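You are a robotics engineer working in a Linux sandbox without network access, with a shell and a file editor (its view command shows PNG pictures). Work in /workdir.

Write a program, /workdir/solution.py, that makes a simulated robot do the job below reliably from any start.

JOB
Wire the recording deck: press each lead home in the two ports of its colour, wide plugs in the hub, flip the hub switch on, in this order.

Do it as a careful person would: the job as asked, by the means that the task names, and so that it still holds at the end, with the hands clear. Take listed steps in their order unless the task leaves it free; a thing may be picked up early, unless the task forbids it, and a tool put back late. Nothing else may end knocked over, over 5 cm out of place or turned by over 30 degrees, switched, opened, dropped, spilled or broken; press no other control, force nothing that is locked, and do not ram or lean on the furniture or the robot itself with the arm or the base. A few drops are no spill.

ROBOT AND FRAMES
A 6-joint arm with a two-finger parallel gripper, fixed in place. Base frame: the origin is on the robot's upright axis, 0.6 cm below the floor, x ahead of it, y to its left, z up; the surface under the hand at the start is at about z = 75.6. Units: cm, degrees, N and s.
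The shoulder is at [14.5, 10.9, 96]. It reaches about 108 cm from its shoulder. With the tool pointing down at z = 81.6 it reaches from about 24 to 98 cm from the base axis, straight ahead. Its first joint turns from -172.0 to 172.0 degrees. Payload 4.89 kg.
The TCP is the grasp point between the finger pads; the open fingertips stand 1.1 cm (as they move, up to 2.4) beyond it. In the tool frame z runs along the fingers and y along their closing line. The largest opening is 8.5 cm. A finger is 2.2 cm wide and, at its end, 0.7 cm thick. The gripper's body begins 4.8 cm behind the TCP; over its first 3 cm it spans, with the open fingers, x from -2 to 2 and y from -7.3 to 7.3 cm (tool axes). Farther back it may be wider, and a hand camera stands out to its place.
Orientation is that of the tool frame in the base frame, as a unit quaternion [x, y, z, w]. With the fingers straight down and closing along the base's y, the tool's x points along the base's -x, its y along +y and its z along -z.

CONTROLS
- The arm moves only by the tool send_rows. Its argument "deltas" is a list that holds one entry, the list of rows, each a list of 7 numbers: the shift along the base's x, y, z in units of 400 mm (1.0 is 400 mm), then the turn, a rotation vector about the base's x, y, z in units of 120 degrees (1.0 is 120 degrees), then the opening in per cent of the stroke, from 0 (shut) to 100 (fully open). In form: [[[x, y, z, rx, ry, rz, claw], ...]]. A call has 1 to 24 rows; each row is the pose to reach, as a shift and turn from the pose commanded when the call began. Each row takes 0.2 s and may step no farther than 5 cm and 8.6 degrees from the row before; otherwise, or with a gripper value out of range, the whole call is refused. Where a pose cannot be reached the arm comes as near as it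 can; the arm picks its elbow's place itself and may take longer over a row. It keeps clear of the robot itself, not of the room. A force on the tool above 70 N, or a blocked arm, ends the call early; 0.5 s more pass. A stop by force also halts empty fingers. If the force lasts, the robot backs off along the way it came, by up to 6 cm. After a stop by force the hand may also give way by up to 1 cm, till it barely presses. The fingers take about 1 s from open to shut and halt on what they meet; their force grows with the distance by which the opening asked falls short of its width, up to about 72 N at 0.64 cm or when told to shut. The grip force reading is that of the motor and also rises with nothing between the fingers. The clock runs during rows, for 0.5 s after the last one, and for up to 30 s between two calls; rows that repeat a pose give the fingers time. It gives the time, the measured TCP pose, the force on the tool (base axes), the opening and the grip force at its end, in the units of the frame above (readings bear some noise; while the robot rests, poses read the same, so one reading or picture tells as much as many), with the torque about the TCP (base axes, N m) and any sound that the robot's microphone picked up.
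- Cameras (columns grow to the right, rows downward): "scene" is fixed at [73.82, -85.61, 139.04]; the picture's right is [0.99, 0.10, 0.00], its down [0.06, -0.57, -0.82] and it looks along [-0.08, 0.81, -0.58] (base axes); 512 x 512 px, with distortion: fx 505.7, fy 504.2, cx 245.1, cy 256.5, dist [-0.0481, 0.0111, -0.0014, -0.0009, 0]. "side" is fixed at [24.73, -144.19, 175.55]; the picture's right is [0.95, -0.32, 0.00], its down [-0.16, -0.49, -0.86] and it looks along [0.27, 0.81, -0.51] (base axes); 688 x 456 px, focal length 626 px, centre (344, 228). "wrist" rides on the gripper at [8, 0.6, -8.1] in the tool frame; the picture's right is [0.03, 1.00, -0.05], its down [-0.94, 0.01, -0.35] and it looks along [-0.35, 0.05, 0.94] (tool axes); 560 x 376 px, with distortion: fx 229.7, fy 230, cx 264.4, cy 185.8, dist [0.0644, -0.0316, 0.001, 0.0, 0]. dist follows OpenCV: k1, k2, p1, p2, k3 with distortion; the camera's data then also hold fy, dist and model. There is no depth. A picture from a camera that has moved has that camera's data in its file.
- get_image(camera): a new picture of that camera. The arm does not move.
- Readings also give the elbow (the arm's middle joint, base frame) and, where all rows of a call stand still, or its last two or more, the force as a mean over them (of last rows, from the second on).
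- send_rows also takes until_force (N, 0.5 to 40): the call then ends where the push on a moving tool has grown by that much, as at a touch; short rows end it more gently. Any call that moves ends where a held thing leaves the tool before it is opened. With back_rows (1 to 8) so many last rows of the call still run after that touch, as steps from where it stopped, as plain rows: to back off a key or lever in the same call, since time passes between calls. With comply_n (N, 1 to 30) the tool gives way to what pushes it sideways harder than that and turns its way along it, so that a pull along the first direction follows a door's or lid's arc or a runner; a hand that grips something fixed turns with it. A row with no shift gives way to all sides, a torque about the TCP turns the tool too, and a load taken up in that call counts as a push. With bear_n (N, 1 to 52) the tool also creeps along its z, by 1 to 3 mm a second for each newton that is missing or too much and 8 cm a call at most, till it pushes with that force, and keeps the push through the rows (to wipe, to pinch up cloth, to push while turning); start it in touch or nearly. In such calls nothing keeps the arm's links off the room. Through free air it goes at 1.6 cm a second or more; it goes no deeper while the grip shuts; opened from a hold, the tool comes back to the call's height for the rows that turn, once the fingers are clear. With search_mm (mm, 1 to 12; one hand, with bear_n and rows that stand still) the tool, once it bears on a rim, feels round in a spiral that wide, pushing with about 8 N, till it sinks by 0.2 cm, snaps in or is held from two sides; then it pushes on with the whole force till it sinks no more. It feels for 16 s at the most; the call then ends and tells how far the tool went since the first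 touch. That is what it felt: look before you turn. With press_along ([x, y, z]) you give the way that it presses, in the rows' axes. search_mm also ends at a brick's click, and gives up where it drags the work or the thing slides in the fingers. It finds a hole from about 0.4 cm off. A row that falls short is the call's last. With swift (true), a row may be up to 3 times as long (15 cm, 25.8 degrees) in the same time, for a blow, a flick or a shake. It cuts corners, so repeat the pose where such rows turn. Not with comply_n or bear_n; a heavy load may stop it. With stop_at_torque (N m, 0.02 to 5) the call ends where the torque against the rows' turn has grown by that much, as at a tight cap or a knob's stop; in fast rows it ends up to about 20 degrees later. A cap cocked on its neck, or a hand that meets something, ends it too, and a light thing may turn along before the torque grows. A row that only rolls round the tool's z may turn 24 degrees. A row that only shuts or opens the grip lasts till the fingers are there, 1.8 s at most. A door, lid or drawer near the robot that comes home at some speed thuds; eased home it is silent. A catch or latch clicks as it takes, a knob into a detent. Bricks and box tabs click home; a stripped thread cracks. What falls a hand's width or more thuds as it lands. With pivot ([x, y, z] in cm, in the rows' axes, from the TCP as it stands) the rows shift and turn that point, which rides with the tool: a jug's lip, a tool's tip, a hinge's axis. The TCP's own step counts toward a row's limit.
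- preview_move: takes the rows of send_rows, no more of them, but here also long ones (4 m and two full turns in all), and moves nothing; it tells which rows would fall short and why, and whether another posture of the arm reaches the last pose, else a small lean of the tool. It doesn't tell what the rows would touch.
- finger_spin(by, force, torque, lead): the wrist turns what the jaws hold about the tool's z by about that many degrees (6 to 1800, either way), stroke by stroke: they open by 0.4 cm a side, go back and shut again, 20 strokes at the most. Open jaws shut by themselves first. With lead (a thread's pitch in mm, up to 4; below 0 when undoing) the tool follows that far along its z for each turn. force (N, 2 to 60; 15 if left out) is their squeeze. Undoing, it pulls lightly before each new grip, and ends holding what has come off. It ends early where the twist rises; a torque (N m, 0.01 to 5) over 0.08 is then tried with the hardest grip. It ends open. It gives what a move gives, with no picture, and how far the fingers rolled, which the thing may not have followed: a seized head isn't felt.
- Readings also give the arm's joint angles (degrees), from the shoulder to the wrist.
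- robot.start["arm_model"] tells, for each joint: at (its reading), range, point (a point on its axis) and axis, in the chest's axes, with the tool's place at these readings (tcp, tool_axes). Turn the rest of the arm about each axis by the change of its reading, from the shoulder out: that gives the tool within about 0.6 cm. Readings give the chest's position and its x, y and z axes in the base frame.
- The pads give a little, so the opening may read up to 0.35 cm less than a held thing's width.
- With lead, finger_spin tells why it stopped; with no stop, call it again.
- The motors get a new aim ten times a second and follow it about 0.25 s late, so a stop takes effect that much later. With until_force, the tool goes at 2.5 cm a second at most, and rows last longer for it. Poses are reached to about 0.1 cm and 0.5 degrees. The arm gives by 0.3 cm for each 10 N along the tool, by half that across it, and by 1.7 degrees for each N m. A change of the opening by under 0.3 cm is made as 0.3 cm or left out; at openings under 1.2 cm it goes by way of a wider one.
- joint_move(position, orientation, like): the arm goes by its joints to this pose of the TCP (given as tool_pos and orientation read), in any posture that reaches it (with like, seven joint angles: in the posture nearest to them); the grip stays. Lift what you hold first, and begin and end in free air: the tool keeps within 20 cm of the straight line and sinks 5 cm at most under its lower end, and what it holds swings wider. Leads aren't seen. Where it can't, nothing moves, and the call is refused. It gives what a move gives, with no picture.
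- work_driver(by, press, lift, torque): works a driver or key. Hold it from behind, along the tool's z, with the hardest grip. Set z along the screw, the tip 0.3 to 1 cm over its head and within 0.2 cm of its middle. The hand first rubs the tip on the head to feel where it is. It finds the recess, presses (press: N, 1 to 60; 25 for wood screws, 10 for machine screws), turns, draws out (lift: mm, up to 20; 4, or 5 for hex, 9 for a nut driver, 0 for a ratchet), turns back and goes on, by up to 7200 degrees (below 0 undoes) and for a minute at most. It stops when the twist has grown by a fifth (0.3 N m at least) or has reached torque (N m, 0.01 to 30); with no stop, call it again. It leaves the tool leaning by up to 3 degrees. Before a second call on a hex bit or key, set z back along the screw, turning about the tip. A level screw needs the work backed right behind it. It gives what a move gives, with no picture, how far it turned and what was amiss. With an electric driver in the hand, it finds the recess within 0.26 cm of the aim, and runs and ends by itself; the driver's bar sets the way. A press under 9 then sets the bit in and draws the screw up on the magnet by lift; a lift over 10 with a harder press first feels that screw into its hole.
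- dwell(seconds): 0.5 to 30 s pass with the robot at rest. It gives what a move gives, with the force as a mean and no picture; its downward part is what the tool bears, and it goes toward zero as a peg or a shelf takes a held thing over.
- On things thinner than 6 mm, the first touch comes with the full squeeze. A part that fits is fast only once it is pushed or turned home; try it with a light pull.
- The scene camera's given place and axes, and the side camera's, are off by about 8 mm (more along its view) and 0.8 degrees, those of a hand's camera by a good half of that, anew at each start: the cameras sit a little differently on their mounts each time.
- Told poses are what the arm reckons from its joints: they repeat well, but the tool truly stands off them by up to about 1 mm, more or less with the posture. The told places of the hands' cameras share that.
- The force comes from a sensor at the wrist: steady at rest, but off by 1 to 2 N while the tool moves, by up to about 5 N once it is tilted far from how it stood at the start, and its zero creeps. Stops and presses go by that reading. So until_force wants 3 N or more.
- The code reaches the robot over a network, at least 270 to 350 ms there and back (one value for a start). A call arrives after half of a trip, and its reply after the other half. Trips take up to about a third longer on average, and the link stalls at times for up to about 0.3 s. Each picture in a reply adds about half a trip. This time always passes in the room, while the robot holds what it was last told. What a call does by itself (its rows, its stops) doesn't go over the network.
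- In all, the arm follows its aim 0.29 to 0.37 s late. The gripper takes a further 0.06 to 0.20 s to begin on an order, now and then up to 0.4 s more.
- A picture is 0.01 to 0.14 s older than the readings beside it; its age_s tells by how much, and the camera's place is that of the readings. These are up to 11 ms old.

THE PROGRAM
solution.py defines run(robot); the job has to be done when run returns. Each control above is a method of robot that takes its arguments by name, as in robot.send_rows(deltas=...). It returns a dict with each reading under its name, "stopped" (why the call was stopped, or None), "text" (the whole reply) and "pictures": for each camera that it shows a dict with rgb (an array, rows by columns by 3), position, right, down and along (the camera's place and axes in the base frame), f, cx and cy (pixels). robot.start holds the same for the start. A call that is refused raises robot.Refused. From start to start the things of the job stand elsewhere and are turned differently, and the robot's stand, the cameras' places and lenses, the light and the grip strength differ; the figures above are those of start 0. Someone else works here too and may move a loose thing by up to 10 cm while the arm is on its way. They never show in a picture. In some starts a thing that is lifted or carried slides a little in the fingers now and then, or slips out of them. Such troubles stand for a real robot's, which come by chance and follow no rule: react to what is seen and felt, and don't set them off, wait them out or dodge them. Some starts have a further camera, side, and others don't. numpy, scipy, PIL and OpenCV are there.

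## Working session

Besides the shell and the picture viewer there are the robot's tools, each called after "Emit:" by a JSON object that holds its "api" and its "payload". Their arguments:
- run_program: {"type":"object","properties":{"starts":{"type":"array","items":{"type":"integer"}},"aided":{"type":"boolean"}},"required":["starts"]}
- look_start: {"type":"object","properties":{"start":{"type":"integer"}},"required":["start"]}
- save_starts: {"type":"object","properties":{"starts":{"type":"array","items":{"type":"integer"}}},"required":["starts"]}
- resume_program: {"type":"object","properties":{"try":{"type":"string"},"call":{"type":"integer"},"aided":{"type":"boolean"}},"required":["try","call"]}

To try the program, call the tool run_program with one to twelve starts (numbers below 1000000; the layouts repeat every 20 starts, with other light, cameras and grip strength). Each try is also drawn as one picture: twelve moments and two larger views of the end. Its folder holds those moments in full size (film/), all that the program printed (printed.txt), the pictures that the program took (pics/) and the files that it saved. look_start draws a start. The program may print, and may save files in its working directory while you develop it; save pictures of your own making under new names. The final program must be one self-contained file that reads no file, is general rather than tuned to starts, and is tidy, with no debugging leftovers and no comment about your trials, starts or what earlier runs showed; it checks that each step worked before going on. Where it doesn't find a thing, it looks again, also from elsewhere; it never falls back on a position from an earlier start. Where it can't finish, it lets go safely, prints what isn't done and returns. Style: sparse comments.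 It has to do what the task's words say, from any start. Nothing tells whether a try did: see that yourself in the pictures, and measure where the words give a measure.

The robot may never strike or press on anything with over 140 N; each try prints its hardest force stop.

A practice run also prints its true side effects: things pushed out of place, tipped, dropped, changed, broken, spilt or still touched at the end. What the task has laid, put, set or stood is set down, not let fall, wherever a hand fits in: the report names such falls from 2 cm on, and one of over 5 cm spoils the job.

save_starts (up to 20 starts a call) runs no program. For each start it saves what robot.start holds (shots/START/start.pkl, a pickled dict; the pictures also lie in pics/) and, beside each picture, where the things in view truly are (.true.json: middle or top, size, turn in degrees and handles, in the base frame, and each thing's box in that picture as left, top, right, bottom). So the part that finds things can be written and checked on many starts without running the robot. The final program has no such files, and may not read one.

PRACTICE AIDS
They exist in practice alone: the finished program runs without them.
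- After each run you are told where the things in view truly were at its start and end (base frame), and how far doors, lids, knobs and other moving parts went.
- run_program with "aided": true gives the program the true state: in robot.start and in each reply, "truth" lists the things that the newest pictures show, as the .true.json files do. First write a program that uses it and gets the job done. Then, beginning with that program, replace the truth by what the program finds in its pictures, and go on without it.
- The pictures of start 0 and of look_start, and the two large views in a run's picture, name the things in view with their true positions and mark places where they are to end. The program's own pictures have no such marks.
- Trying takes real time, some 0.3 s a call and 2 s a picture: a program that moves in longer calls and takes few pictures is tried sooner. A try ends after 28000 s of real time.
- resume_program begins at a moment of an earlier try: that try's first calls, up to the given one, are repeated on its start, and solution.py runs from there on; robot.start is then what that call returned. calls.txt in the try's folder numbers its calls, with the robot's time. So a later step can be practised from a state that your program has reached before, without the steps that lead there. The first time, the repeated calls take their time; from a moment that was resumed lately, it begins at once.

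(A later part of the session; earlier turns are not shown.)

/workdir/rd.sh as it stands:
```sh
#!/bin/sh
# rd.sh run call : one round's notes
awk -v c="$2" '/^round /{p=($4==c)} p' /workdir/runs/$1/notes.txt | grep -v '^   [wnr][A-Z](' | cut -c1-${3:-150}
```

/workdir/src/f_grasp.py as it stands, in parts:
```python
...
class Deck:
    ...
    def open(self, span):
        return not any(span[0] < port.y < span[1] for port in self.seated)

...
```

```bash
cd /workdir && python sm.py 018
```

```text
018_start0 45:mG20f 73:mB-27 104:mO-24 135:mW-24f wG+ nG+ 229:mY16f wY+ nY+L 333:mR0f wR+ 395:nR1.5K>!held 431:nRb2.1> 458:nRb2.0> 485:nRb2.0> 512:nRb2.1> 539:nRb2.0> 566:nRb2.1> 593:nRb2.0> 620:nRb2.1> 647:nRb2.0> 674:nRb2.1> 701:nRb2.0> 728:nRb2.0> 755:nRb2.1> 782:nRb2.0> 809:nRb2.1> 836:nRb2.0> 863:nRb2.1> 890:nRb2.0> 917:end  one: a narrow red plug is not in its port.
Not done: the hub is not switched on.
018_start1 45:mG21f 74:mB-27 105:mO-26 136:mW-16 wG+ nG+ 234:mY21f wY+ 297:nYL!lever 357:aYL 398:aY 419:aYL 455:aY 473:aYL 513:aGL 554:aY 578:aGL 618:aYL 657:aGL 697:aGL 736:aY 760:aY 774:mR7f wW+ nW+L 880:rOb2.4> rO+ rO+L rB+L 1031:rBc2.7> 1058:end  one: a narrow red plug is not in its port.
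Not done: the hub is not switched on.
018_start3 45:mG26f 74:mB-27 105:mO-24 136:mW-15 167:mG12 nG+ wG1.9+ 264:mY20f wY2.6+ nY+ 359:mR-2f 388:nRL!lever 446:aRL 487:aR 505:aR 523:aR 541:aGL 582:aYL 623:aYL 663:aGL 704:aR 722:aYL 763:aYL 804:aGL 845:aGL 886:aR 904:aG wR+ wW+L nW+L 1035:end  one: a round blue plug is not in its port.
Not done: the hub is not switched on.
018_start4 45:mG26f 74:mB-27 105:mR-26f 134:mW-11 165:mG12 196:nGL!lever wG+L nG+L nW+L wW+L 429:mO-6 460:mY20f nY+L 533:wYc2.9> 560:wYc2.6> 587:mR26 618:wYc2.8> 645:wY4.1>!shut 672:wY>!shut 699:wY2.0>!shut 726:wY1.5>!shut 753:wY>!shut 780:wY>!shut 807:wY1.4>!shut 834:wY>!shut 861:mO-6 892:wY>!shut 919:wY0.9>!shut 946:wYb2.7> 973:mO-4 1004:end  one: a narrow red plug is not in its port.
Not done: the hub is not switched on.
018_start7 45:mG24!shut 68:mG24!shut 91:mG25f 120:mB-27 151:mO-24 182:mW-12!shut 205:mG12 236:nWc2.6> nW+L wW+ nG+ 373:wG>!held 408:wG>!held 443:wG>!held wG0.8+ 511:mY23!shut 534:mY22!shut 557:mY22f wY+ nY+ 653:mR6G 679:mR6G 705:mR-2f 735:nRLK^!lever 794:aR 810:aR rO+ rO+L wR+ 943:nRL^!lever 1001:aR 1017:aR 1033:aR 1049:aR 1065:aRL 1106:aOL 1146:end  one: a narrow red plug is not in its port.
Not done: the hub is not switched on.
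018_start8 45:mG26!shut 68:mG26f 97:mB-27 128:mO-27 159:mW-16 190:mG12 nG+ wG+ wY1.2+ nY+ 355:mR-1f nR+K wR+ wW+ 488:nWc2.6> nW+ 548:rOb2.3> rO+ rO+L rB+ 697:rB#!shut 723:rB1.5#!shut rB1.3+ 784:end  
018_start9 45:mG26f 74:mB-27 105:mO-26 nW+ wW+L 213:mG12 nG+ wG0.7+ 309:mY21f nY+ 370:wYc2.7> wY+ 430:mR6f rO+ 494:rOL!lever 552:aOL 591:aO rO+ rB+ rB+ wR+ nR+ 784:end  
018_start13 45:mG26f 74:mB-27 105:mO-27 136:mW-16 167:mG12 nG+ wG1.0+ 263:mY16f nY+ wY+ 358:mR-2f nR+ wR+ wW+ nW+ 522:rOb2.3> rO+ 584:rOb2.8> rO+ rB+ rB+ 712:end  
```

```bash
cd /workdir && ./rd.sh 018_start1 297 110 | tail -27; ./rd.sh 018_start3 388 110 | tail -27
```

```text
   landed [-0.04 -0.02 -0.02] 
   shut 1.32 27.7 
   carried [-0.55  0.17 -0.83] 1.27 
   held [0.1 0.  0. ] pitch 0.6 score 0.70 kept 0.67 true [-0.24  0.05  0.09] -180 tilt 90
      -0.65 [-0.61 -0.    0.03] [-1.01  0.84 -1.35] 1.27 
      -0.30 [-0.33 -0.    0.  ] [-3.09  0.08 -2.06] 1.27 
      0.05 [-0.18  0.04  0.04] [-9.16  0.5   0.43] 1.27 
      0.40 [ 0.07 -0.01  0.03] [-11.81  -0.84   0.1 ] 1.27 
      lever 0 [-2.76  0.01  0.03] [-9.8  -0.59 29.52] P -11 
      lever -3 [-2.76  0.01  0.  ] [-12.28  -0.73  30.48] P 11 
      lever -6 [-2.78  0.03  0.04] [-16.74  -0.15  29.88] P 24 
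      lever -9 [-2.87  0.03  0.04] [-17.79  -2.41  29.96] P 25 
      lever -12 [-2.94  0.02  0.03] [-21.29  -1.59  34.06] P 31 
      lever -15 [-3.02  0.01  0.01] [-24.05  -0.57  34.39] P 30 
      lever 0 [-2.7  -0.02  0.02] [-13.57  -1.56  41.44] P -23 
      lever -3 [-2.69 -0.   -0.  ] [-16.62  -1.73  41.83] P 8 
      lever -6 [-2.68  0.    0.  ] [-20.19  -1.53  42.45] P 22 
      lever -9 [-2.7   0.02  0.01] [-19.52  -0.47  43.67] P 12 
      lever -12 [-2.71 -0.01  0.02] [-21.69  -1.11  45.2 ] P 28 
      lever -15 [-2.79  0.02  0.02] [-23.54  -3.06  45.34] P 29 
      lever 0 [-2.65 -0.02  0.02] [-13.16  -0.71  40.98] P -22 
      lever -3 [-2.64 -0.    0.01] [-15.97  -1.31  42.48] P 7 
      lever -6 [-2.63 -0.03  0.01] [-18.18  -2.01  42.21] P 18 
      lever -9 [-2.64  0.   -0.01] [-19.79  -0.94  42.68] P 23 
      lever -12 [-2.67 -0.    0.03] [-21.09  -0.25  45.08] P 27 
   FAILED
  shift [ 0.2   0.   -0.16] [ 0.21 -0.   -0.17] 21 18
   close [-0.01 -0.06 -0.  ] 0 0.86
   grasp cost 0.00 firm True body True gap 2.34 [-0.45 -0.    0.22] skew 0 lean 8 z 0.45 true [-0.17 -0.01 -0.
   landed [ 0.07 -0.03  0.03] 
   shut 1.29 71.6 
   carried [ 0.61 -0.41  0.09] 1.29 
   held [-0.    0.01 -0.01] pitch 0.4 score 0.63 kept 0.63 true [-0.17 -0.02 -0.03] -180 tilt 90
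      -0.65 [-0.69 -0.   -0.04] [ 0.28  0.09 -0.  ] 1.29 
      -0.30 [-0.42  0.03 -0.03] [-3.28 -0.69  0.59] 1.29 
      0.05 [-0.21  0.05 -0.02] [-8.72 -0.59  1.24] 1.29 
      0.40 [ 0.11  0.05 -0.01] [-8.82 -0.29  2.11] 1.29 
      lever 0 [-2.68  0.02 -0.01] [-7.24 -2.32 24.82] P -17 
      lever -3 [-2.67  0.04 -0.03] [-9.09 -3.33 22.72] P 8 
      lever -6 [-2.73  0.02 -0.03] [-12.05  -3.2   23.68] P 15 
      lever -9 [-2.8   0.02 -0.04] [-15.05  -5.35  24.87] P 20 
      lever -12 [-2.84  0.05 -0.03] [-16.22  -3.63  24.73] P 21 
      lever 0 [-2.55  0.03 -0.01] [-9.19 -1.21 35.49] P -19 
      lever -3 [-2.56  0.03 -0.02] [-13.84  -0.96  35.58] P 6 
      lever -6 [-2.56  0.03 -0.03] [-14.79  -1.91  36.32] P 17 
      lever -9 [-2.6   0.04 -0.03] [-17.46  -3.91  37.5 ] P 22 
      lever -12 [-2.67  0.03 -0.04] [-20.63  -2.97  38.39] P 24 
      lever 0 [-2.53 -0.06 -0.03] [-11.4   -3.66  38.01] P -21 
      lever -3 [-2.53 -0.06 -0.02] [-14.01  -5.03  37.16] P 2 
      lever -6 [-2.55 -0.07 -0.04] [-14.81  -4.97  36.48] P 15 
      lever -9 [-2.56 -0.06 -0.02] [-14.73  -5.46  37.49] P 17 
      lever -12 [-2.6  -0.05 -0.03] [-15.55  -4.45  37.59] P 18 
   FAILED
  shift [ 0.4   0.   -0.32] [ 0.26  0.03 -0.23] 22 16
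```

```bash
cd /workdir && cat > pu.py <<'E'
import sys,glob,re,numpy as np
num=lambda s:[float(x) for x in s.split()]
for d in sorted(glob.glob(f'/workdir/runs/{sys.argv[1]}*'),key=lambda d:int(d.split('start')[-1])):
    print(d.split('/')[-1])
    for r in re.split(r'\nround ',open(d+'/notes.txt').read())[1:]:
        m=re.search(r'-> (\w+) (\w+) to (\S+)',r); st=re.findall(r'\n      (-?\d\.\d\d) \[(.*?)\] \[(.*?)\](.*)',r)
        if not m or not st: continue
        lv=re.findall(r'lever (-?\d+) \[(.*?)\] \[(.*?)\] P (-?\d+)(.*)',r); sh=re.search(r'shift \[.*?\] \[(.*?)\]',r)
        if len(sys.argv)>2 and not lv: continue
        y=float(m[3]); s=num(sh[1]) if sh else [0,0,0]
        print(f' {m[1][0]}{m[2][0].upper()}{y:.0f}',' '.join(f'{num(a[1])[0]:.1f}:{-num(a[2])[0]:.0f}' for a in st[-3:]),'+' if 'snap' in st[-1][3] else '',
          f'L{sum(l[0]=="0" for l in lv)} {lv[-1][0]} P{max(int(l[3]) for l in lv)}'+('+' if 'snap' in lv[-1][4] else '!') if lv else '',f's{s[0]-s[2]*y/27:.1f}',end=' |')
    print()
E
python pu.py 018
```

```text
018_start0
 wG8 -0.7:5 -0.5:10 -0.1:10 +  s0.0 | nG14 -0.5:6 -0.3:12 0.0:12 +  s0.0 | wY5 -0.6:5 -0.4:10 0.1:8 +  s0.0 | nY21 -0.5:7 -0.3:13 0.1:13  L1 -6 P14+ s0.4 | wR2 -0.6:5 -0.4:9 0.0:8 +  s0.0 |
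018_start1
 wG8 -0.5:11 -0.3:15 0.1:16 +  s0.0 | nG14 -0.5:8 -0.3:12 0.2:9 +  s0.0 | wY5 -0.3:8 -0.2:15 0.2:12 +  s0.0 | nY21 -0.3:3 -0.2:9 0.1:12  L3 -12 P31! s0.3 | wW-8 -0.4:8 -0.2:15 0.2:14 +  s0.0 | nW-14 -0.3:2 -0.1:9 0.0:14  L1 -6 P8+ s0.0 | rO-5 -0.4:8 -0.3:13 0.2:10 +  s0.0 | rO-20 -0.5:8 -0.3:14 0.1:12  L1 -9 P21+ s0.5 | rB-27 -0.4:9 -0.1:13 0.3:11  L1 -9 P21+ s0.5 |
018_start3
 nG14 -0.4:5 -0.2:9 0.1:12 +  s0.0 | wG8 -0.7:4 -0.4:9 -0.0:9 +  s0.0 | wY5 -0.7:6 -0.5:11 -0.1:9 +  s0.0 | nY21 -0.5:5 -0.3:9 0.1:10 +  s0.0 | nR28 -0.4:3 -0.2:9 0.1:9  L3 -12 P24! s0.5 | wR2 -0.6:6 -0.4:11 -0.0:10 +  s0.0 | wW-8 -0.7:6 -0.5:11 -0.2:12  L1 -9 P19+ s0.2 | nW-14 -0.7:1 -0.4:6 -0.2:9  L1 -6 P10+ s0.0 |
018_start4
 nG14 -0.5:7 -0.2:6 0.2:8  L3 -12 P5! s0.7 | wG8 -0.4:10 0.1:7 0.2:10  L1 -12 P20+ s0.7 | nG14 -0.5:6 -0.2:9 0.2:9  L1 -9 P9+ s0.5 | nW-14 -0.5:6 -0.2:8 0.1:9  L1 -9 P13+ s0.5 | wW-8 -0.1:10 0.3:6 0.5:9  L1 -6 P8+ s0.8 | nY21 -0.2:8 0.2:8 0.4:8  L1 -9 P12+ s0.8 |
018_start7
 nW-14 -0.2:11 -0.1:14 0.3:13  L1 -6 P15+ s0.4 | wW-8 -0.6:6 -0.4:12 0.0:9 +  s0.0 | nG14 -0.3:12 0.0:13 0.3:12 +  s0.3 | wG8 -0.6:4 -0.4:9 -0.0:10 +  s0.0 | wY5 -0.4:12 -0.0:11 0.3:10 +  s0.3 | nY21 -0.5:6 -0.3:11 0.1:11 +  s0.0 | nR28 -0.5:5 -0.3:10 0.1:11  L3 -9 P51! s0.5 | rO-5 -0.5:6 -0.3:12 0.1:11 +  s0.0 | rO-20 -0.5:7 -0.2:12 0.1:12  L2 -3 P17+ s0.5 | wR2 -0.6:4 -0.4:9 -0.1:9 +  s-0.0 | nR28 -0.4:3 -0.2:9 0.2:9  L3 -9 P45! s0.5 |
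018_start8
 nG14 -0.5:6 -0.3:12 0.1:12 +  s0.0 | wG8 -0.5:10 -0.2:14 -0.1:18 +  s0.0 | wY5 -0.5:8 -0.2:11 0.1:15 +  s0.0 | nY21 -0.5:3 -0.3:9 0.1:8 +  s0.0 | nR28 -0.5:7 -0.3:13 0.0:15 +  s-0.0 | wR2 -0.4:7 -0.1:8 0.1:13 +  s0.0 | wW-8 -0.5:9 -0.1:11 0.1:15 +  s0.0 | nW-14 -0.5:6 -0.5:18 0.0:18 +  s0.0 | rO-5 -0.4:14 -0.1:17 0.1:20 +  s0.0 | rO-20 -0.5:17 -0.3:25 0.0:23  L2 -9 P28+ s0.5 | rB-27 -0.5:10 -0.2:16 0.1:16 +  s0.0 | rB-2 -0.4:8 -0.2:12 0.1:13 +  s0.0 |
018_start9
 nW-14 -0.5:6 -0.2:11 0.1:12 +  s0.0 | wW-8 -0.6:16 -0.4:22 0.1:17  L1 -9 P20+ s0.5 | nG14 -0.7:2 -0.5:7 -0.1:11 +  s0.0 | wG8 -0.7:6 -0.4:10 -0.1:12 +  s-0.0 | nY21 -0.5:7 -0.3:10 0.0:13 +  s0.0 | wY5 -0.7:6 -0.4:10 -0.1:12 +  s0.0 | rO-5 -0.4:15 -0.1:19 0.1:24 +  s-0.0 | rO-20 -0.6:21 -0.2:22 0.3:16  L3 -9 P39! s0.9 | rO-20 -0.5:9 -0.4:15 0.1:15 +  s0.0 | rB-27 -0.5:11 -0.2:14 0.1:18 +  s0.0 | rB-2 -0.4:10 -0.1:14 0.1:16 +  s0.0 | wR2 -0.6:5 -0.4:10 -0.1:13 +  s0.0 | nR28 -0.5:6 -0.3:11 0.1:13 +  s0.0 |
018_start13
 nG14 -0.7:1 -0.4:4 -0.1:5 +  s0.0 | wG8 -0.5:3 -0.3:6 0.0:6 +  s0.0 | nY21 -0.4:4 -0.1:8 0.1:11 +  s0.0 | wY5 -0.6:2 -0.3:6 -0.0:7 +  s0.0 | nR28 -0.4:4 -0.1:8 0.1:9 +  s0.0 | wR2 -0.7:4 -0.4:9 -0.1:10 +  s0.0 | wW-8 -0.4:9 -0.1:11 0.1:13 +  s0.0 | nW-14 -0.4:4 -0.1:7 0.1:10 +  s0.0 | rO-5 -0.4:6 -0.1:8 0.1:11 +  s0.0 | rO-20 -0.5:7 -0.2:10 0.1:14 +  s0.0 | rB-27 -0.6:4 -0.4:8 -0.1:10 +  s0.0 | rB-2 -0.6:4 -0.3:6 0.0:7 +  s0.0 |
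```

```bash
cd /workdir; ls; wc -l src/*; cat build.sh; cat src/a_geom.py src/c_arm.py
```

```text
build.sh
e1.py
e2.py
e3.py
e4.py
e5.py
ed.py
hd.py
mkres.py
pf.py
pics
pu.py
rd.sh
rp.py
runs
shots
sm.py
solution.py
src
src_015
start0
t1.py
t10.py
t11.py
t12.py
t13.py
t14.py
t2.py
t3.py
t4.py
t5.py
t6.py
t7.py
t8.py
t9.py
tmp
tools.py
tr.py
  103 src/a_geom.py
   51 src/b_deck.py
   85 src/c_arm.py
  212 src/d_ports.py
   87 src/dev.py
  336 src/e_plugs.py
  254 src/f_grasp.py
   94 src/f_plan.py
  584 src/g_job.py
   47 src/x1.py
   22 src/x2.py
   34 src/x3.py
   29 src/x4.py
   22 src/x5.py
    6 src/x6.py
 1966 total
#!/bin/sh
# build.sh dev|final
cd /workdir
if [ "$1" = final ]; then cat src/[a-h]_*.py | grep -v '#DEV$' > solution.py; else cat src/[a-h]_*.py src/dev.py > solution.py; fi
python -c "import ast;ast.parse(open('solution.py').read())" && wc -l solution.py
"""Wire the recording deck: seat the twelve plugs in their ports, then slide the hub switch on.

Lengths are in cm. The deck frame has its origin on the deck's top under the middle of the
row of ports, x into the ports, y along the row and z up.
"""
from collections import Counter, namedtuple
from functools import lru_cache
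from itertools import permutations, product

import cv2
import numpy as np
from scipy import ndimage
from scipy.optimize import least_squares
from scipy.spatial import cKDTree
from scipy.spatial.transform import Rotation

TABLE_Z = 75.6
DECK_SIZE = (33.0, 63.0)
DECK_THICK = 0.8
FACE_FROM_MIDDLE = 10.5


def rot(axis, degrees):
    return Rotation.from_euler(axis, degrees, degrees=True).as_matrix()


def rotvec(vector):
    return cv2.Rodrigues(np.asarray(vector, float))[0]


def wrap(degrees):
    return (degrees + 180) % 360 - 180


class Pose:
    """A rigid frame: p is its origin and the columns of R are its axes."""

    def __init__(self, p=(0, 0, 0), R=np.eye(3)):
        self.p, self.R = np.array(p, float), np.array(R, float)

    def __call__(self, points):
        return np.asarray(points, float) @ self.R.T + self.p

    def __mul__(self, other):
        return Pose(self(other.p), self.R @ other.R)

    def inv(self):
        return Pose(-self.p @ self.R, self.R.T)

    def shifted(self, x=0.0, y=0.0, z=0.0):
        return Pose(self.p + (x, y, z), self.R)

    @property
    def yaw(self):
        return np.degrees(np.arctan2(self.R[1, 0], self.R[0, 0]))


def between(start, goal, step, turn):
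    """Poses on the way to the goal, at most so many cm and degrees apart."""
    spin = Rotation.from_matrix(goal.R @ start.R.T).as_rotvec()
    count = int(max(np.linalg.norm(goal.p - start.p) / step, np.degrees(np.linalg.norm(spin)) / turn)) + 1
    return [Pose(start.p + t * (goal.p - start.p), rotvec(t * spin) @ start.R)
            for t in np.arange(1, count + 1) / count]


def lattice(xs, ys, zs):
    return np.stack(np.meshgrid(xs, ys, zs, indexing="ij"), -1).squeeze()


def sample(image, uv, outside=0.0):
    flat = uv.reshape(-1, 2).astype(np.float32)
    count = len(flat)
    flat = np.resize(flat, (count // 1024 + 1, 1024, 2))
    values = cv2.remap(image, flat, None, cv2.INTER_LINEAR, borderValue=(outside,) * 4)
    values = values.reshape((-1,) + image.shape[2:])[:count]
    return values.reshape(uv.shape[:-1] + image.shape[2:])


class View:
    """A picture with its lens; pose is the camera's place in the frame worked in."""

    def __init__(self, picture):
        self.rgb = np.asarray(picture["rgb"], np.float32)
        axes = np.array([picture["right"], picture["down"], picture["along"]], float).T
        self.told = Pose(picture["position"], Rotation.from_matrix(axes).as_matrix())
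        self.pose = self.told
        self.focal = np.array([picture["f"], picture.get("fy", picture["f"])], float)
        self.centre = np.array([picture["cx"], picture["cy"]], float)
        self.dist = np.array(picture.get("dist", np.zeros(5)), float)
        self.clear = np.ones(self.rgb.shape[:2], np.float32)

    def project(self, points, pose=None):
        pose = pose or self.pose
        q = (np.asarray(points, float) - pose.p) @ pose.R
        depth = np.maximum(q[..., 2], 1e-3)
        x, y = q[..., 0] / depth, q[..., 1] / depth
        k1, k2, p1, p2, k3 = self.dist
        r2 = np.minimum(x * x + y * y, 2.6)
        gain = 1 + r2 * (k1 + r2 * (k2 + r2 * k3))
        x, y = np.clip(x, -9, 9), np.clip(y, -9, 9)
        u = x * gain + 2 * p1 * x * y + p2 * (r2 + 2 * x * x)
        v = y * gain + 2 * p2 * x * y + p1 * (r2 + 2 * y * y)
        return np.stack([u, v], -1) * self.focal + self.centre


TOOL_DOWN = np.diag([-1.0, 1.0, -1.0])
STROKE = 8.52


def attitude(yaw=0.0, lean=0.0, roll=0.0):
    """Tool axes; with a lean the fingers point toward the ports and the hand stays back."""
    return rot("z", yaw) @ rot("x", roll) @ rot("y", -lean) @ TOOL_DOWN


class Arm:
    """The robot's controls, with all poses in one working frame."""

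    def __init__(self, robot):
        self.robot = robot
        self.frame = Pose()
        self.reply = robot.start
        self.aim = self.home = self.measured()
        self.gap = robot.start["opening"]
        self.told_mount = self.aim.inv() * View(robot.start["pictures"]["wrist"]).told
        self.mount_fix = Pose()
        self.latched = 0

    def measured(self):
        return Pose(self.reply["tool_pos"], Rotation.from_quat(self.reply["orientation"]).as_matrix())

    @property
    def pose(self):
        return self.frame.inv() * self.measured()

    @property
    def force(self):
        return np.asarray(self.reply.get("mean force", self.reply["force"])) @ self.frame.R

    @property
    def mount(self):
        return self.told_mount * self.mount_fix

    def heard(self, sound):
        return sound in str(self.reply.get("heard"))

    def listen(self, reply):
        """Counts the plugs that are fast: each snaps as it goes home and pops as it comes loose."""
        sounds = str(reply.get("heard"))
        self.latched += sounds.count("snap") - sounds.count("pop")
        return reply

    def send(self, poses, **options):
        """Runs through the poses, a row each; tells whether the call was stopped."""
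        poses = [self.frame * pose for pose in poses]
        for first in range(0, len(poses), 24):
            part = poses[first:first + 24]
            rows = [[*(pose.p - self.aim.p) / 40,
                     *Rotation.from_matrix(pose.R @ self.aim.R.T).as_rotvec(degrees=True) / 120,
                     np.clip(100 * self.gap / STROKE, 0, 100)] for pose in part]
            self.reply = self.listen(self.robot.send_rows(deltas=[np.array(rows).tolist()], **options))
            self.aim = part[-1]
            if self.reply["stopped"]:
                self.aim = self.measured()
                return True
        return False

    def move(self, *goals, step=4.0, turn=8.0, rest=1, gap=None, **options):
        if gap is not None:
            self.gap = gap
        here, poses = self.frame.inv() * self.aim, []
        for goal in goals:
            poses += between(here, goal, step, turn)
            here = goal
        return self.send(poses + [here] * rest, **options)

    def picture(self, camera):
        return View(self.listen(self.robot.get_image(camera=camera))["pictures"][camera])

    def look(self):
        self.aim = self.measured()
        view = self.picture("wrist")
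        view.gap = self.reply["opening"]
        return self.place(view)

    def place(self, view):
        view.pose = self.frame.inv() * view.told * self.mount_fix
        mask_fingers(view, view.pose * self.mount.inv(), view.gap)
        return view
```

```bash
cd /workdir; cat src/g_job.py | head -420
```

```text
CARRY_Z = 4.4
CARRY_X = -8.0
CLEAR_Z = 6.0
TRAVEL_Z = 10.5
HANGING_Z = 29.0
TURNING_Y = 19.0
PROBE_FORCE, PRESS_FORCE = 8.0, 26.0
SLEEVE_GAP = 0.8
SLIDER_TOP = 7.0
ROUNDS = 60
UNHEARD = 4
# Stations for looking: the camera's place and the tool's lean.
OVERVIEW = [(-17, y, 22, -21) if k % 2 else (-14, y, 21, 0) for k, y in enumerate(np.linspace(-28, 24, 7))]
WIDE_SEARCH = [(-23, y, 24, -21) for y in (24, 8, -9, -26, -38)] + [(-10, y, 22, 0) for y in (-36, -19, -2, 15)]
LAYING_X = -4.5
# For laying a loop down: the share of the way back, and the height of the fingertips.
LAYING_PATH = [(0, HANGING_Z - SHUT_REACH), (0, 22), (0.14, 20.5), (0.37, 18), (0.65, 14), (0.88, 7), (0.96, 4)]
NEAREST_WRIST, HAND_LENGTH = 32.0, 26.6
GLANCES = ((0, 0, 0), (0, -8, -6), (-6, 6, -3), (6, 0, 4))


def mask_fixtures(view, deck):
    """Leaves in the view's free area only what may show loose leads."""
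    mask = np.zeros(view.clear.shape, np.uint8)
    solids = [lattice((0.05, 7), (y, y + 4), (0, 7)).reshape(-1, 3) for y in range(-32, 32, 4)]
    solids += [seat(port)(part) for port in deck.seated for part in plug_parts(port.kind, 0.15)[:2]]
    for corners in solids:
        if ((corners - view.pose.p) @ view.pose.R[:, 2]).min() > 1:
            paint(view, corners, mask)
    view.free = view.clear * (1 - mask)
    return view


def best_fit(plug, views, spread, changes):
    """The best of several fits that begin at these changes of the plug's pose."""
    fits = [fit_plug(plug._replace(pose=plug.pose * change), views, plug.pose, spread) for change in changes]
    fits = [fit._replace(score=fit.score * coverage(fit, views, body_points(fit.kind)) ** 0.5) for fit in fits]
    return max(fits, key=lambda fit: fit.score - 0.15 * np.linalg.norm(fit.pose.p - plug.pose.p))


class Hand:
    """The moves that the job is made of."""

    def __init__(self, arm, deck):
        self.arm, self.deck = arm, deck

    def route(self, goal, **options):
        """Goes to the goal, by way of the deck's middle where the hand would sweep the wall."""
        here = self.arm.pose
        turn = heading(goal) - heading(here)
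        if abs(turn) < 150 and all(self.deck.fits(pose, 2, WALL_Y + 0.5) for pose in between(here, goal, 2, 8)):
            return self.arm.move(goal, **options)
        first, last = (pose.shifted(y=min(TURNING_Y - pose.p[1], 0)) for pose in (here, goal))
        halfway = Pose((first.p + last.p) / 2, attitude(heading(here) + turn / 2))
        return self.arm.move(first, halfway, last, goal, **options)

    def rise(self):
        """Takes the empty hand up, opening on the way; if a cord holds it back, it goes down and opens wider."""
        arm, here = self.arm, self.arm.pose
        for gap in (None, 3, 6) if here.p[2] < TRAVEL_Z - 1 else ():
            if gap:
                arm.move(here.shifted(z=0.5), step=0.5, rest=4, gap=gap, until_force=6)
            clear = here.shifted(z=max(CLEAR_Z - here.p[2], 0))
            if not (arm.move(clear, step=1, rest=0, until_force=8)
                    or arm.move(here.shifted(z=TRAVEL_Z - here.p[2]), step=1, rest=0, until_force=8,
                                gap=max(arm.gap, 4.5 * self.deck.fits(clear, 4.5, WALL_Y + 0.5)))):
                break
            note('   rise stopped', self.arm.force, extra(self.arm.reply)) #DEV

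    def look_from(self, stations):
        self.rise()
        if abs(stations[0][1] - self.arm.pose.p[1]) > abs(stations[-1][1] - self.arm.pose.p[1]):
            stations = stations[::-1]
        views = []
        for *place, lean in stations:
            self.route(Pose(place, attitude(0, lean)) * Pose(-self.arm.mount.p), step=4.9, rest=2, gap=STROKE)
            views.append(self.arm.look())
        return views

    def descend(self, tool, gap, leeway):
        """Brings the open fingers down round something; False if they land too high."""
        arm = self.arm
        self.route(tool.shifted(z=5.5), gap=gap, rest=0 if arm.gap < 5 else 3)
        if not arm.move(tool.shifted(z=1.2), step=0.5, rest=0, until_force=6):
            arm.move(tool, step=0.25, until_force=5)
        note('   landed', arm.pose.p - tool.p, extra(arm.reply)) #DEV
        return arm.pose.p[2] - tool.p[2] < leeway

    def grip(self, tool, gap, leeway):
        arm = self.arm
        if not self.descend(tool, gap, leeway):
            return False
        arm.move(gap=0, rest=3)
        note('   shut', arm.reply['opening'], arm.reply['gripper_force'], extra(arm.reply)) #DEV
        if arm.reply["opening"] < 0.08:
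            self.release()
            return False
        return True

    def carry(self, goal):
        """Takes what is held to the goal, low over the deck; False if it snags or slips out."""
        here = self.arm.pose
        lifted = here.shifted(x=min(CARRY_X + 2 - here.p[0], 0), z=max(goal.p[2] - here.p[2], 0))
        stopped = (self.arm.move(lifted, step=0.5, rest=0, until_force=9)
                   or self.route(goal, step=2, rest=2, until_force=9))
        note('   carried', self.arm.force, self.arm.reply['opening'], extra(self.arm.reply)) #DEV
        return not stopped

    def release(self):
        self.arm.move(gap=max(self.arm.reply["opening"] + 0.7, 1.3), rest=3)

    def lower(self, height):
        """Sets what is held down on the deck right below and lets go."""
        here = self.arm.pose
        self.arm.move(here.shifted(z=height - here.p[2]), step=0.4, until_force=5)
        self.release()

    def let_go(self):
        if self.arm.gap == 0 and self.arm.reply["opening"] > 0.08:
            self.lower(SHUT_REACH + 0.2)
        self.rise()

    def lay_loop(self, lead, place, goal):
        """Lifts a lead by the bend held at this place and lays it at the goal, plugs first.

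        A crossed lead is turned round; its bend is then let go tilted, so that the cord isn't wrung."""
        arm, gripped = self.arm, self.arm.pose
        top = gripped.shifted(*(lead.ends.mean(0) - place.p)[:2] / 2, HANGING_Z - gripped.p[2])
        top.p[1] = min(top.p[1], max(gripped.p[1], TURNING_Y))
        if arm.move(top, step=2, rest=0, until_force=7) and np.linalg.norm(arm.force) > 3:
            note('   snagged', arm.pose.p, arm.force, extra(arm.reply)) #DEV
            arm.move(gripped.shifted(z=2), step=1)
            self.lower(gripped.p[2] + 0.2)
            return
        turned = self.deck.crossed(lead, place)
        note('   up', arm.reply['opening'], arm.force, 'flip', turned, extra(arm.reply)) #DEV
        hold = hand_at((0, 0), 0, heading(place.inv() * gripped) + 180 * turned, 0)
        while goal[1] > 0 and not self.deck.fits(Pose(goal) * hold, PINCH_GAP):
            goal = goal - (0, 0.5, 0)
        room = (np.linalg.norm(arm.frame(goal)[:2]) - NEAREST_WRIST) / HAND_LENGTH
        tilt = rot("y", -turned * np.degrees(np.arcsin(np.clip(room, 0, 0.85))))
        path = [Pose((LAYING_X + share * (goal[0] - LAYING_X), goal[1], z), tilt) * hold for share, z in LAYING_PATH]
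        arm.move(top, step=1.5, rest=0)
        self.route(Pose(path[0].p - (4, 0, 0), hold.R), step=2.2, rest=0)
        arm.move(path[0], step=0.8, turn=5, rest=4)
        arm.move(*path[1:], step=1.3, rest=0)
        note('   laid', arm.pose.p - path[-1].p, arm.reply['opening'], arm.reply['joint angles'][3], extra(arm.reply)) #DEV
        if turned:
            self.release()
            arm.move(arm.pose * Pose((0, 0, -4)), Pose(goal + (0, 0, TRAVEL_Z + 2), hold.R), step=1, rest=0)
        else:
            arm.move(Pose(goal + (0, 0, 1.2)) * hold, step=1.3, rest=0)
            self.lower(SHUT_REACH + 0.2)

    def push(self, home, tip):
        """Pushes step by step, and harder only once the tip is in; True if the plug has entered."""
        arm = self.arm
        enough = -0.35 if self.deck.slid > 2 else 0.03
        depth = max(arm.pose.p[0] - home.p[0] + 0.1, 0.15 - tip)
        for _ in range(14):
            stopped = arm.move(home.shifted(x=depth), step=0.2, rest=2)
            reached, force = arm.pose.p[0] - home.p[0], -arm.force[0]
            note(f'      {depth:.2f}', arm.pose.p - home.p, arm.force, arm.reply['opening'], extra(arm.reply)) #DEV
            if arm.heard("snap") or force > PRESS_FORCE or reached > (enough if force > PROBE_FORCE else 0.7):
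                break
            if stopped or (force > PROBE_FORCE and reached < 0.22 - tip):
                return False
            depth += np.clip(0.25 - reached, 0.2, 0.35)
        return True

    def press(self, port, hold, search):
        """Brings the held plug before its port and pushes it in; True if it has entered."""
        arm, deck, width = self.arm, self.deck, 2 * port.kind.half_width
        for _ in range(3):
            entry = deck.entry(port, hold, width)
            if not entry:
                return False
            home = entry * hold.inv()
            before = home.shifted(x=-port.kind.tip - 0.4)
            above = before.shifted(x=-0.3, z=max(arm.pose.p[2] - before.p[2], 0))
            if not arm.move(above, before, step=0.5, until_force=5):
                break
            note('   blocked', arm.pose.p - before.p, arm.force, extra(arm.reply)) #DEV
            flank = arm.pose(hand_points(round(width, 1)))[:, 1].max()
            if flank > WALL_Y - 1.5 and arm.pose.p[1] < before.p[1] - 0.05:
                deck.wall_felt = flank - 0.2
        else:
            return False
        if search:
            arm.move(rest=3, bear_n=9, search_mm=6, press_along=arm.frame.R[:, 0].tolist())
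            arm.aim = arm.measured()
            note('   search', arm.pose.p - home.p, arm.force, arm.reply['opening'], extra(arm.reply, 100)) #DEV
            if arm.heard("snap"):
                return True
            home = home.shifted(0, *(arm.pose.p - home.p)[1:])
        return self.push(home, port.kind.tip)

    def lever(self, port, middle):
        """Presses home a plug that lies between the open fingers, its middle at this x.

        The fingers tip forward against its shoulders while their ends pin the light deck down."""
        arm, latched = self.arm, self.arm.latched
        edge = Pose((-PAD_HALF, 0, SHUT_REACH))

        def stance(x, z, lean=0.0):
            return Pose((x, port.y, z), attitude(0, lean)) * edge.inv()

        behind = middle - BODY_HALF - 0.7
        arm.move(stance(behind, PORT_Z - 0.5), step=0.4, until_force=7)
        arm.move(gap=SLEEVE_GAP, rest=4)
        arm.move(stance(behind, 0.3), step=0.3, until_force=6)
        for bearing in (1.4, 2.1, 2.1):
            if not arm.move(stance(behind + 1.5, 0.3), step=0.1, until_force=6) or arm.latched > latched:
                break
            x = (arm.pose * edge).p[0]
            for lean in range(0, -19, -3):
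                if lean < -10 and not self.deck.fits(stance(x, 0, lean), SLEEVE_GAP, np.inf):
                    break
                arm.move(stance(x, -bearing, lean), step=0.3, turn=1.5, rest=2)
                note(f'      lever {lean}', (arm.pose * edge).p - (0, port.y, 0), arm.force, leverage(arm), extra(arm.reply)) #DEV
                if arm.latched > latched or arm.force[0] < -PRESS_FORCE:
                    break
            behind = x - 0.1
            arm.move(stance(behind, 0.3), step=0.4, turn=4, rest=0)
            if arm.latched > latched:
                break
        self.release()

    def seated_grip(self, port, plug):
        """The tool's pose round the body of a plug that sits in its port."""
        return Pose((plug.pose.p[0], port.y, PORT_Z)) * hand_at((-0.45, 0), -0.45, 0, 8)

    def press_again(self, port, plug):
        if self.descend(self.seated_grip(port, plug), 2 * port.kind.half_width + 0.8, 0.3):
            self.lever(port, plug.pose.p[0])

    def withdraw(self, port, plug):
        """Takes a plug that won't go home out of its port and lays it down in front of it."""
        tool = self.seated_grip(port, plug)
        if self.grip(tool, 2 * port.kind.half_width + 0.8, 0.3):
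            self.arm.move(tool.shifted(x=-2), tool.shifted(x=-7, y=min(24 - port.y, 0)), step=0.3, until_force=30)
            self.lower(tool.p[2] - PORT_Z + 0.5)
            self.deck.seated.discard(port)


class Job(Hand):
    """Looks the deck over, does one step, and so on, until every plug is seen in its port."""

    def __init__(self, arm, deck):
        super().__init__(arm, deck)
        self.setbacks, self.fumbles, self.shifts, self.levels, self.doubts = (Counter() for _ in range(5))
        self.tried = []
        self.views, self.tops, self.plugs, self.leads = [], {}, [], []

    def overview(self):
        """Looks the deck over, and keeps the frame on it if it has slid."""
        arm, deck = self.arm, self.deck
        places = lattice(0, [port.y for port in deck.ports], PORT_Z)
        for glance in (None, *GLANCES, None):
            views = self.look_from(OVERVIEW)
            shift, agreeing = deck_shift(views, places)
            if agreeing >= 4:
                deck.frame = arm.frame = arm.frame * shift
                if agreeing >= 9 or abs(shift(places) - places).max() < 0.3:
                    return [read_colours(arm.place(view)) for view in views]
            elif glance:
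                rough = sight_deck(arm, glance)
                deck.frame = arm.frame = rough.shifted(z=arm.frame.p[2] - rough.p[2])
        raise LookupError("the deck is out of sight")

    def plug_at(self, port, views):
        """The plug that the views show in this port, or None."""
        body = body_points(port.kind)
        views = sorted(views, key=lambda v: abs(v.pose.p[1] - port.y) - 30 * seen(v, seat(port)(body)).mean())[:3]
        plug = best_fit(Plug(port.colour, port.kind, seat(port), 0), views, (0.6, 0.08, 0.05, 2, 2, 2),
                        [Pose((x, 0, 0)) for x in (0, -0.5, -1)])
        shown = [coverage(plug, [view], body) for view in views]
        note(f'   seat {port.colour} {port.y:.1f}', plug.pose.p - seat(port).p, round(plug.score, 2), np.array(shown)) if abs(plug.pose.p[0] + 1.35) > 0.14 or plug.score < 0.35 or max(shown) < 0.8 or min(shown) < 0.45 else 0 #DEV
        return plug if np.mean(shown) > (0.2 if self.arm.latched >= len(self.deck.seated) else 0.5) else None

    def check_seats(self, views):
        """Forgets plugs that have left their ports, and sees to one that isn't fast; True if all are."""
        found = {port: plug for port in self.deck.seated if (plug := self.plug_at(port, views))}
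        self.deck.seated = set(found)
        self.arm.latched = min(self.arm.latched, len(found))
        if self.arm.latched == len(found):
            return True
        port = max(found, key=lambda p: self.doubts[p] + 0.02 * self.levels[p.colour] - found[p].pose.p[0])
        note(f'  -> again {port.colour} {port.y:.1f}', self.doubts[port]) #DEV
        if self.doubts[port] < -1:
            self.arm.latched = len(found)
        elif self.doubts[port] == UNHEARD - 1:
            self.withdraw(port, found[port])
        else:
            self.press_again(port, found[port])
        self.doubts[port] -= 1
        if self.arm.latched >= len(found):
            self.doubts.clear()
        return False

    def read_leads(self, views):
        """Finds the leads that aren't wired yet; True if all of them are in sight."""
        self.views = [mask_fixtures(view, self.deck) for view in views]
        self.tops = top_maps(self.views)
        self.plugs = find_plugs(self.views, self.tops, self.deck.vacant)
        colours = sorted({port.colour for port in self.deck.vacant})
        self.leads = [lead for c in colours if (lead := find_lead(c, self.tops[c], self.plugs))]
        return len(self.leads) == len(colours)

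    def grasp_for(self, plug, port, close=(), seen_as=None):
        others = [other for other in self.plugs if other is not plug]
        return plan_grasp(seen_as or plug, port, others, [*close, *self.views], self.deck, self.tried)

    def options(self, lead):
        """The lead's loose plugs, each with a cost, its port and its grasp, the best first."""
        ports = sorted((port for port in self.deck.vacant if port.colour == lead.colour), key=lambda p: p.y)
        options, crossing = [], 0.9 if self.deck.crossed(lead) else 4
        for plug in sorted(lead.plugs, key=lambda plug: plug.pose.p[1]):
            port = next(port for port in ports if port.kind == plug.kind)
            ports.remove(port)
            grasp = self.grasp_for(plug, port)
            cost = grasp.cost + 0.01 * abs(plug.pose.p[1] - port.y) + 0.5 * self.setbacks[port]
            if not grasp.firm:
                cost += 0.5 * free_spots(plug.colour, plug.pose.p, self.leads, self.tops, self.deck)[1][0]
            for mate in (other for other in lead.plugs if other is not plug):
                before, after = plug.pose.p[1] - mate.pose.p[1], port.y - mate.pose.p[1]
                cost += grasp.firm * (3 * ramp(abs(after), 3.5, 1.5) + (before * after < 0) * crossing
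                                      + 0.08 * max(abs(after) - 18, 0))
            note(f'   {plug.kind.name}', plug.pose.p, f'{plug.pose.yaw:.0f} score {plug.score:.2f} grasp {grasp.cost:.1f} cost {cost:.1f}') #DEV
            if grasp.cost < 6:
                options.append((cost, plug, port, grasp))
        return sorted(options, key=lambda option: option[0])

    def pick(self, plug, port, grasp):
        """Looks again from close by and grips the plug; returns it with the grasp used, or None."""
        arm = self.arm
        self.route(grasp.tool.shifted(z=TRAVEL_Z - grasp.tool.p[2]), gap=4.5, rest=0)
        arm.move(grasp.tool.shifted(z=5.5), step=2, rest=2)
        close = mask_fixtures(read_colours(arm.look()), self.deck)
        again = best_fit(plug, [close], (0.4, 0.4, 0.03, 1, 1, 12), [Pose()])
        note('   close', (plug.pose.inv() * again.pose).p, round(again.pose.yaw - plug.pose.yaw), round(again.score, 2)) #DEV
        if again.score < 0.2:
            return None
        grasp = self.grasp_for(plug, port, [close], again)
        if not grasp.tool:
            return None
        show_grasp(self, again, grasp, close) #DEV
        return (again, grasp) if self.grip(grasp.tool, grasp.gap + 0.05, 0.45 if grasp.on_body else 0.25) else None

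    def lay_aside(self, plug, gripped):
        """Lays the plug down in a free place, pointing at the ports as far as the wrist allows."""
        hold = plug.pose.inv() * gripped
        level = plug.pose.p[2] - on_ground(plug.pose.p)[2]
        spots = free_spots(plug.colour, plug.pose.p, self.leads, self.tops, self.deck)[0]
        for spot, share in product(spots, (1, 0.7, 0.4, 0)):
            turn = -share * plug.pose.yaw
            tool = Pose((*spot[:2], level), rot("z", turn) @ plug.pose.R) * hold
            if abs(heading(gripped) + turn) < 175 and self.deck.fits(tool, 2.4):
                note('   aside', spot[:2], share) #DEV
                self.carry(tool.shifted(z=CARRY_Z - 1))
                break
        self.lower(gripped.p[2] + 0.05)

    def held(self, plug, hold):
        """The plug's pose in the tool frame, corrected if a new picture shows that it has slid."""
        view = read_colours(self.arm.look())
        plug = plug._replace(pose=self.arm.pose * hold)
        changes = [Pose((x, 0, 0), rot("y", pitch)) for x in (0, -0.6, 0.6) for pitch in (0, -15, 15)]
        kept = best_fit(plug, [view], (0.08, 0.05, 0.03, 1, 1.5, 2), [Pose()])
        slid = best_fit(plug, [view], (0.3, 0.05, 0.06, 1, 5, 2), changes)
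        fit = slid if slid.score > max(kept.score + 0.05, 0.4) else kept
        show_held(self, kept, hold, slid, view) #DEV
        return centred(fit.pose, self.arm.pose)

    def wire(self, plug, port, grasp):
        """One go at a plug: it ends in its port or on the deck. True if that was the plan."""
        arm = self.arm
        picked = self.pick(plug, port, grasp)
        if not picked:
            return False
        (plug, grasp), gripped = picked, arm.pose
        askew = abs(arm.reply["opening"] - 2 * plug.kind.half_width) > min(0.06 + 0.015 * self.setbacks[port], 0.15)
        if askew or not grasp.firm:
            self.lay_aside(plug, gripped)
            return not grasp.firm
        hold = centred(plug.pose, gripped)
        waiting = Pose((CARRY_X, min(port.y, 25), CARRY_Z)) * hold.inv()
        if not self.carry(waiting) or arm.reply["opening"] < 0.8:
            self.lower(gripped.p[2])
            return False
        latched = arm.latched
        for search in (False, True):
            hold = self.held(plug, hold)
            if self.press(port, hold, search) or arm.move(arm.pose.shifted(x=-2.5), step=0.4, until_force=11):
                arm.move(arm.pose)
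                self.release()
                if arm.latched <= latched:
                    self.lever(port, (arm.pose * hold).p[0])
                self.deck.seated.add(port)
                self.doubts[port] = UNHEARD * (arm.latched <= latched)
                return arm.latched > latched
            arm.move(waiting, step=1, rest=2)
        self.lay_aside(plug, gripped)
        return False

    def pinch(self, lead, wish):
        """Grips the cord near where the wish costs least; returns that place, or None."""
        x, y, _ = lead.cord[wish(lead.cord).argmin()]
        close = read_colours(self.look_from([(min(x, -11), min(y, 24), 19, -18)])[0])
        cost, place, tool, gap = plan_pinch(lead, wish, close, self.deck, self.tried)
        note(f'   pinch {cost:.1f}', np.array([x, y]), *((place.p, round(place.yaw), round(heading(tool))) if tool else ())) #DEV
        if cost > 4:
            return None
        show_pinch(tool, close, gap) #DEV
        self.tried.append(tool)
        return place if self.grip(tool, gap, 0.5) else None

    def relocate(self, lead, middle, leeway):
```

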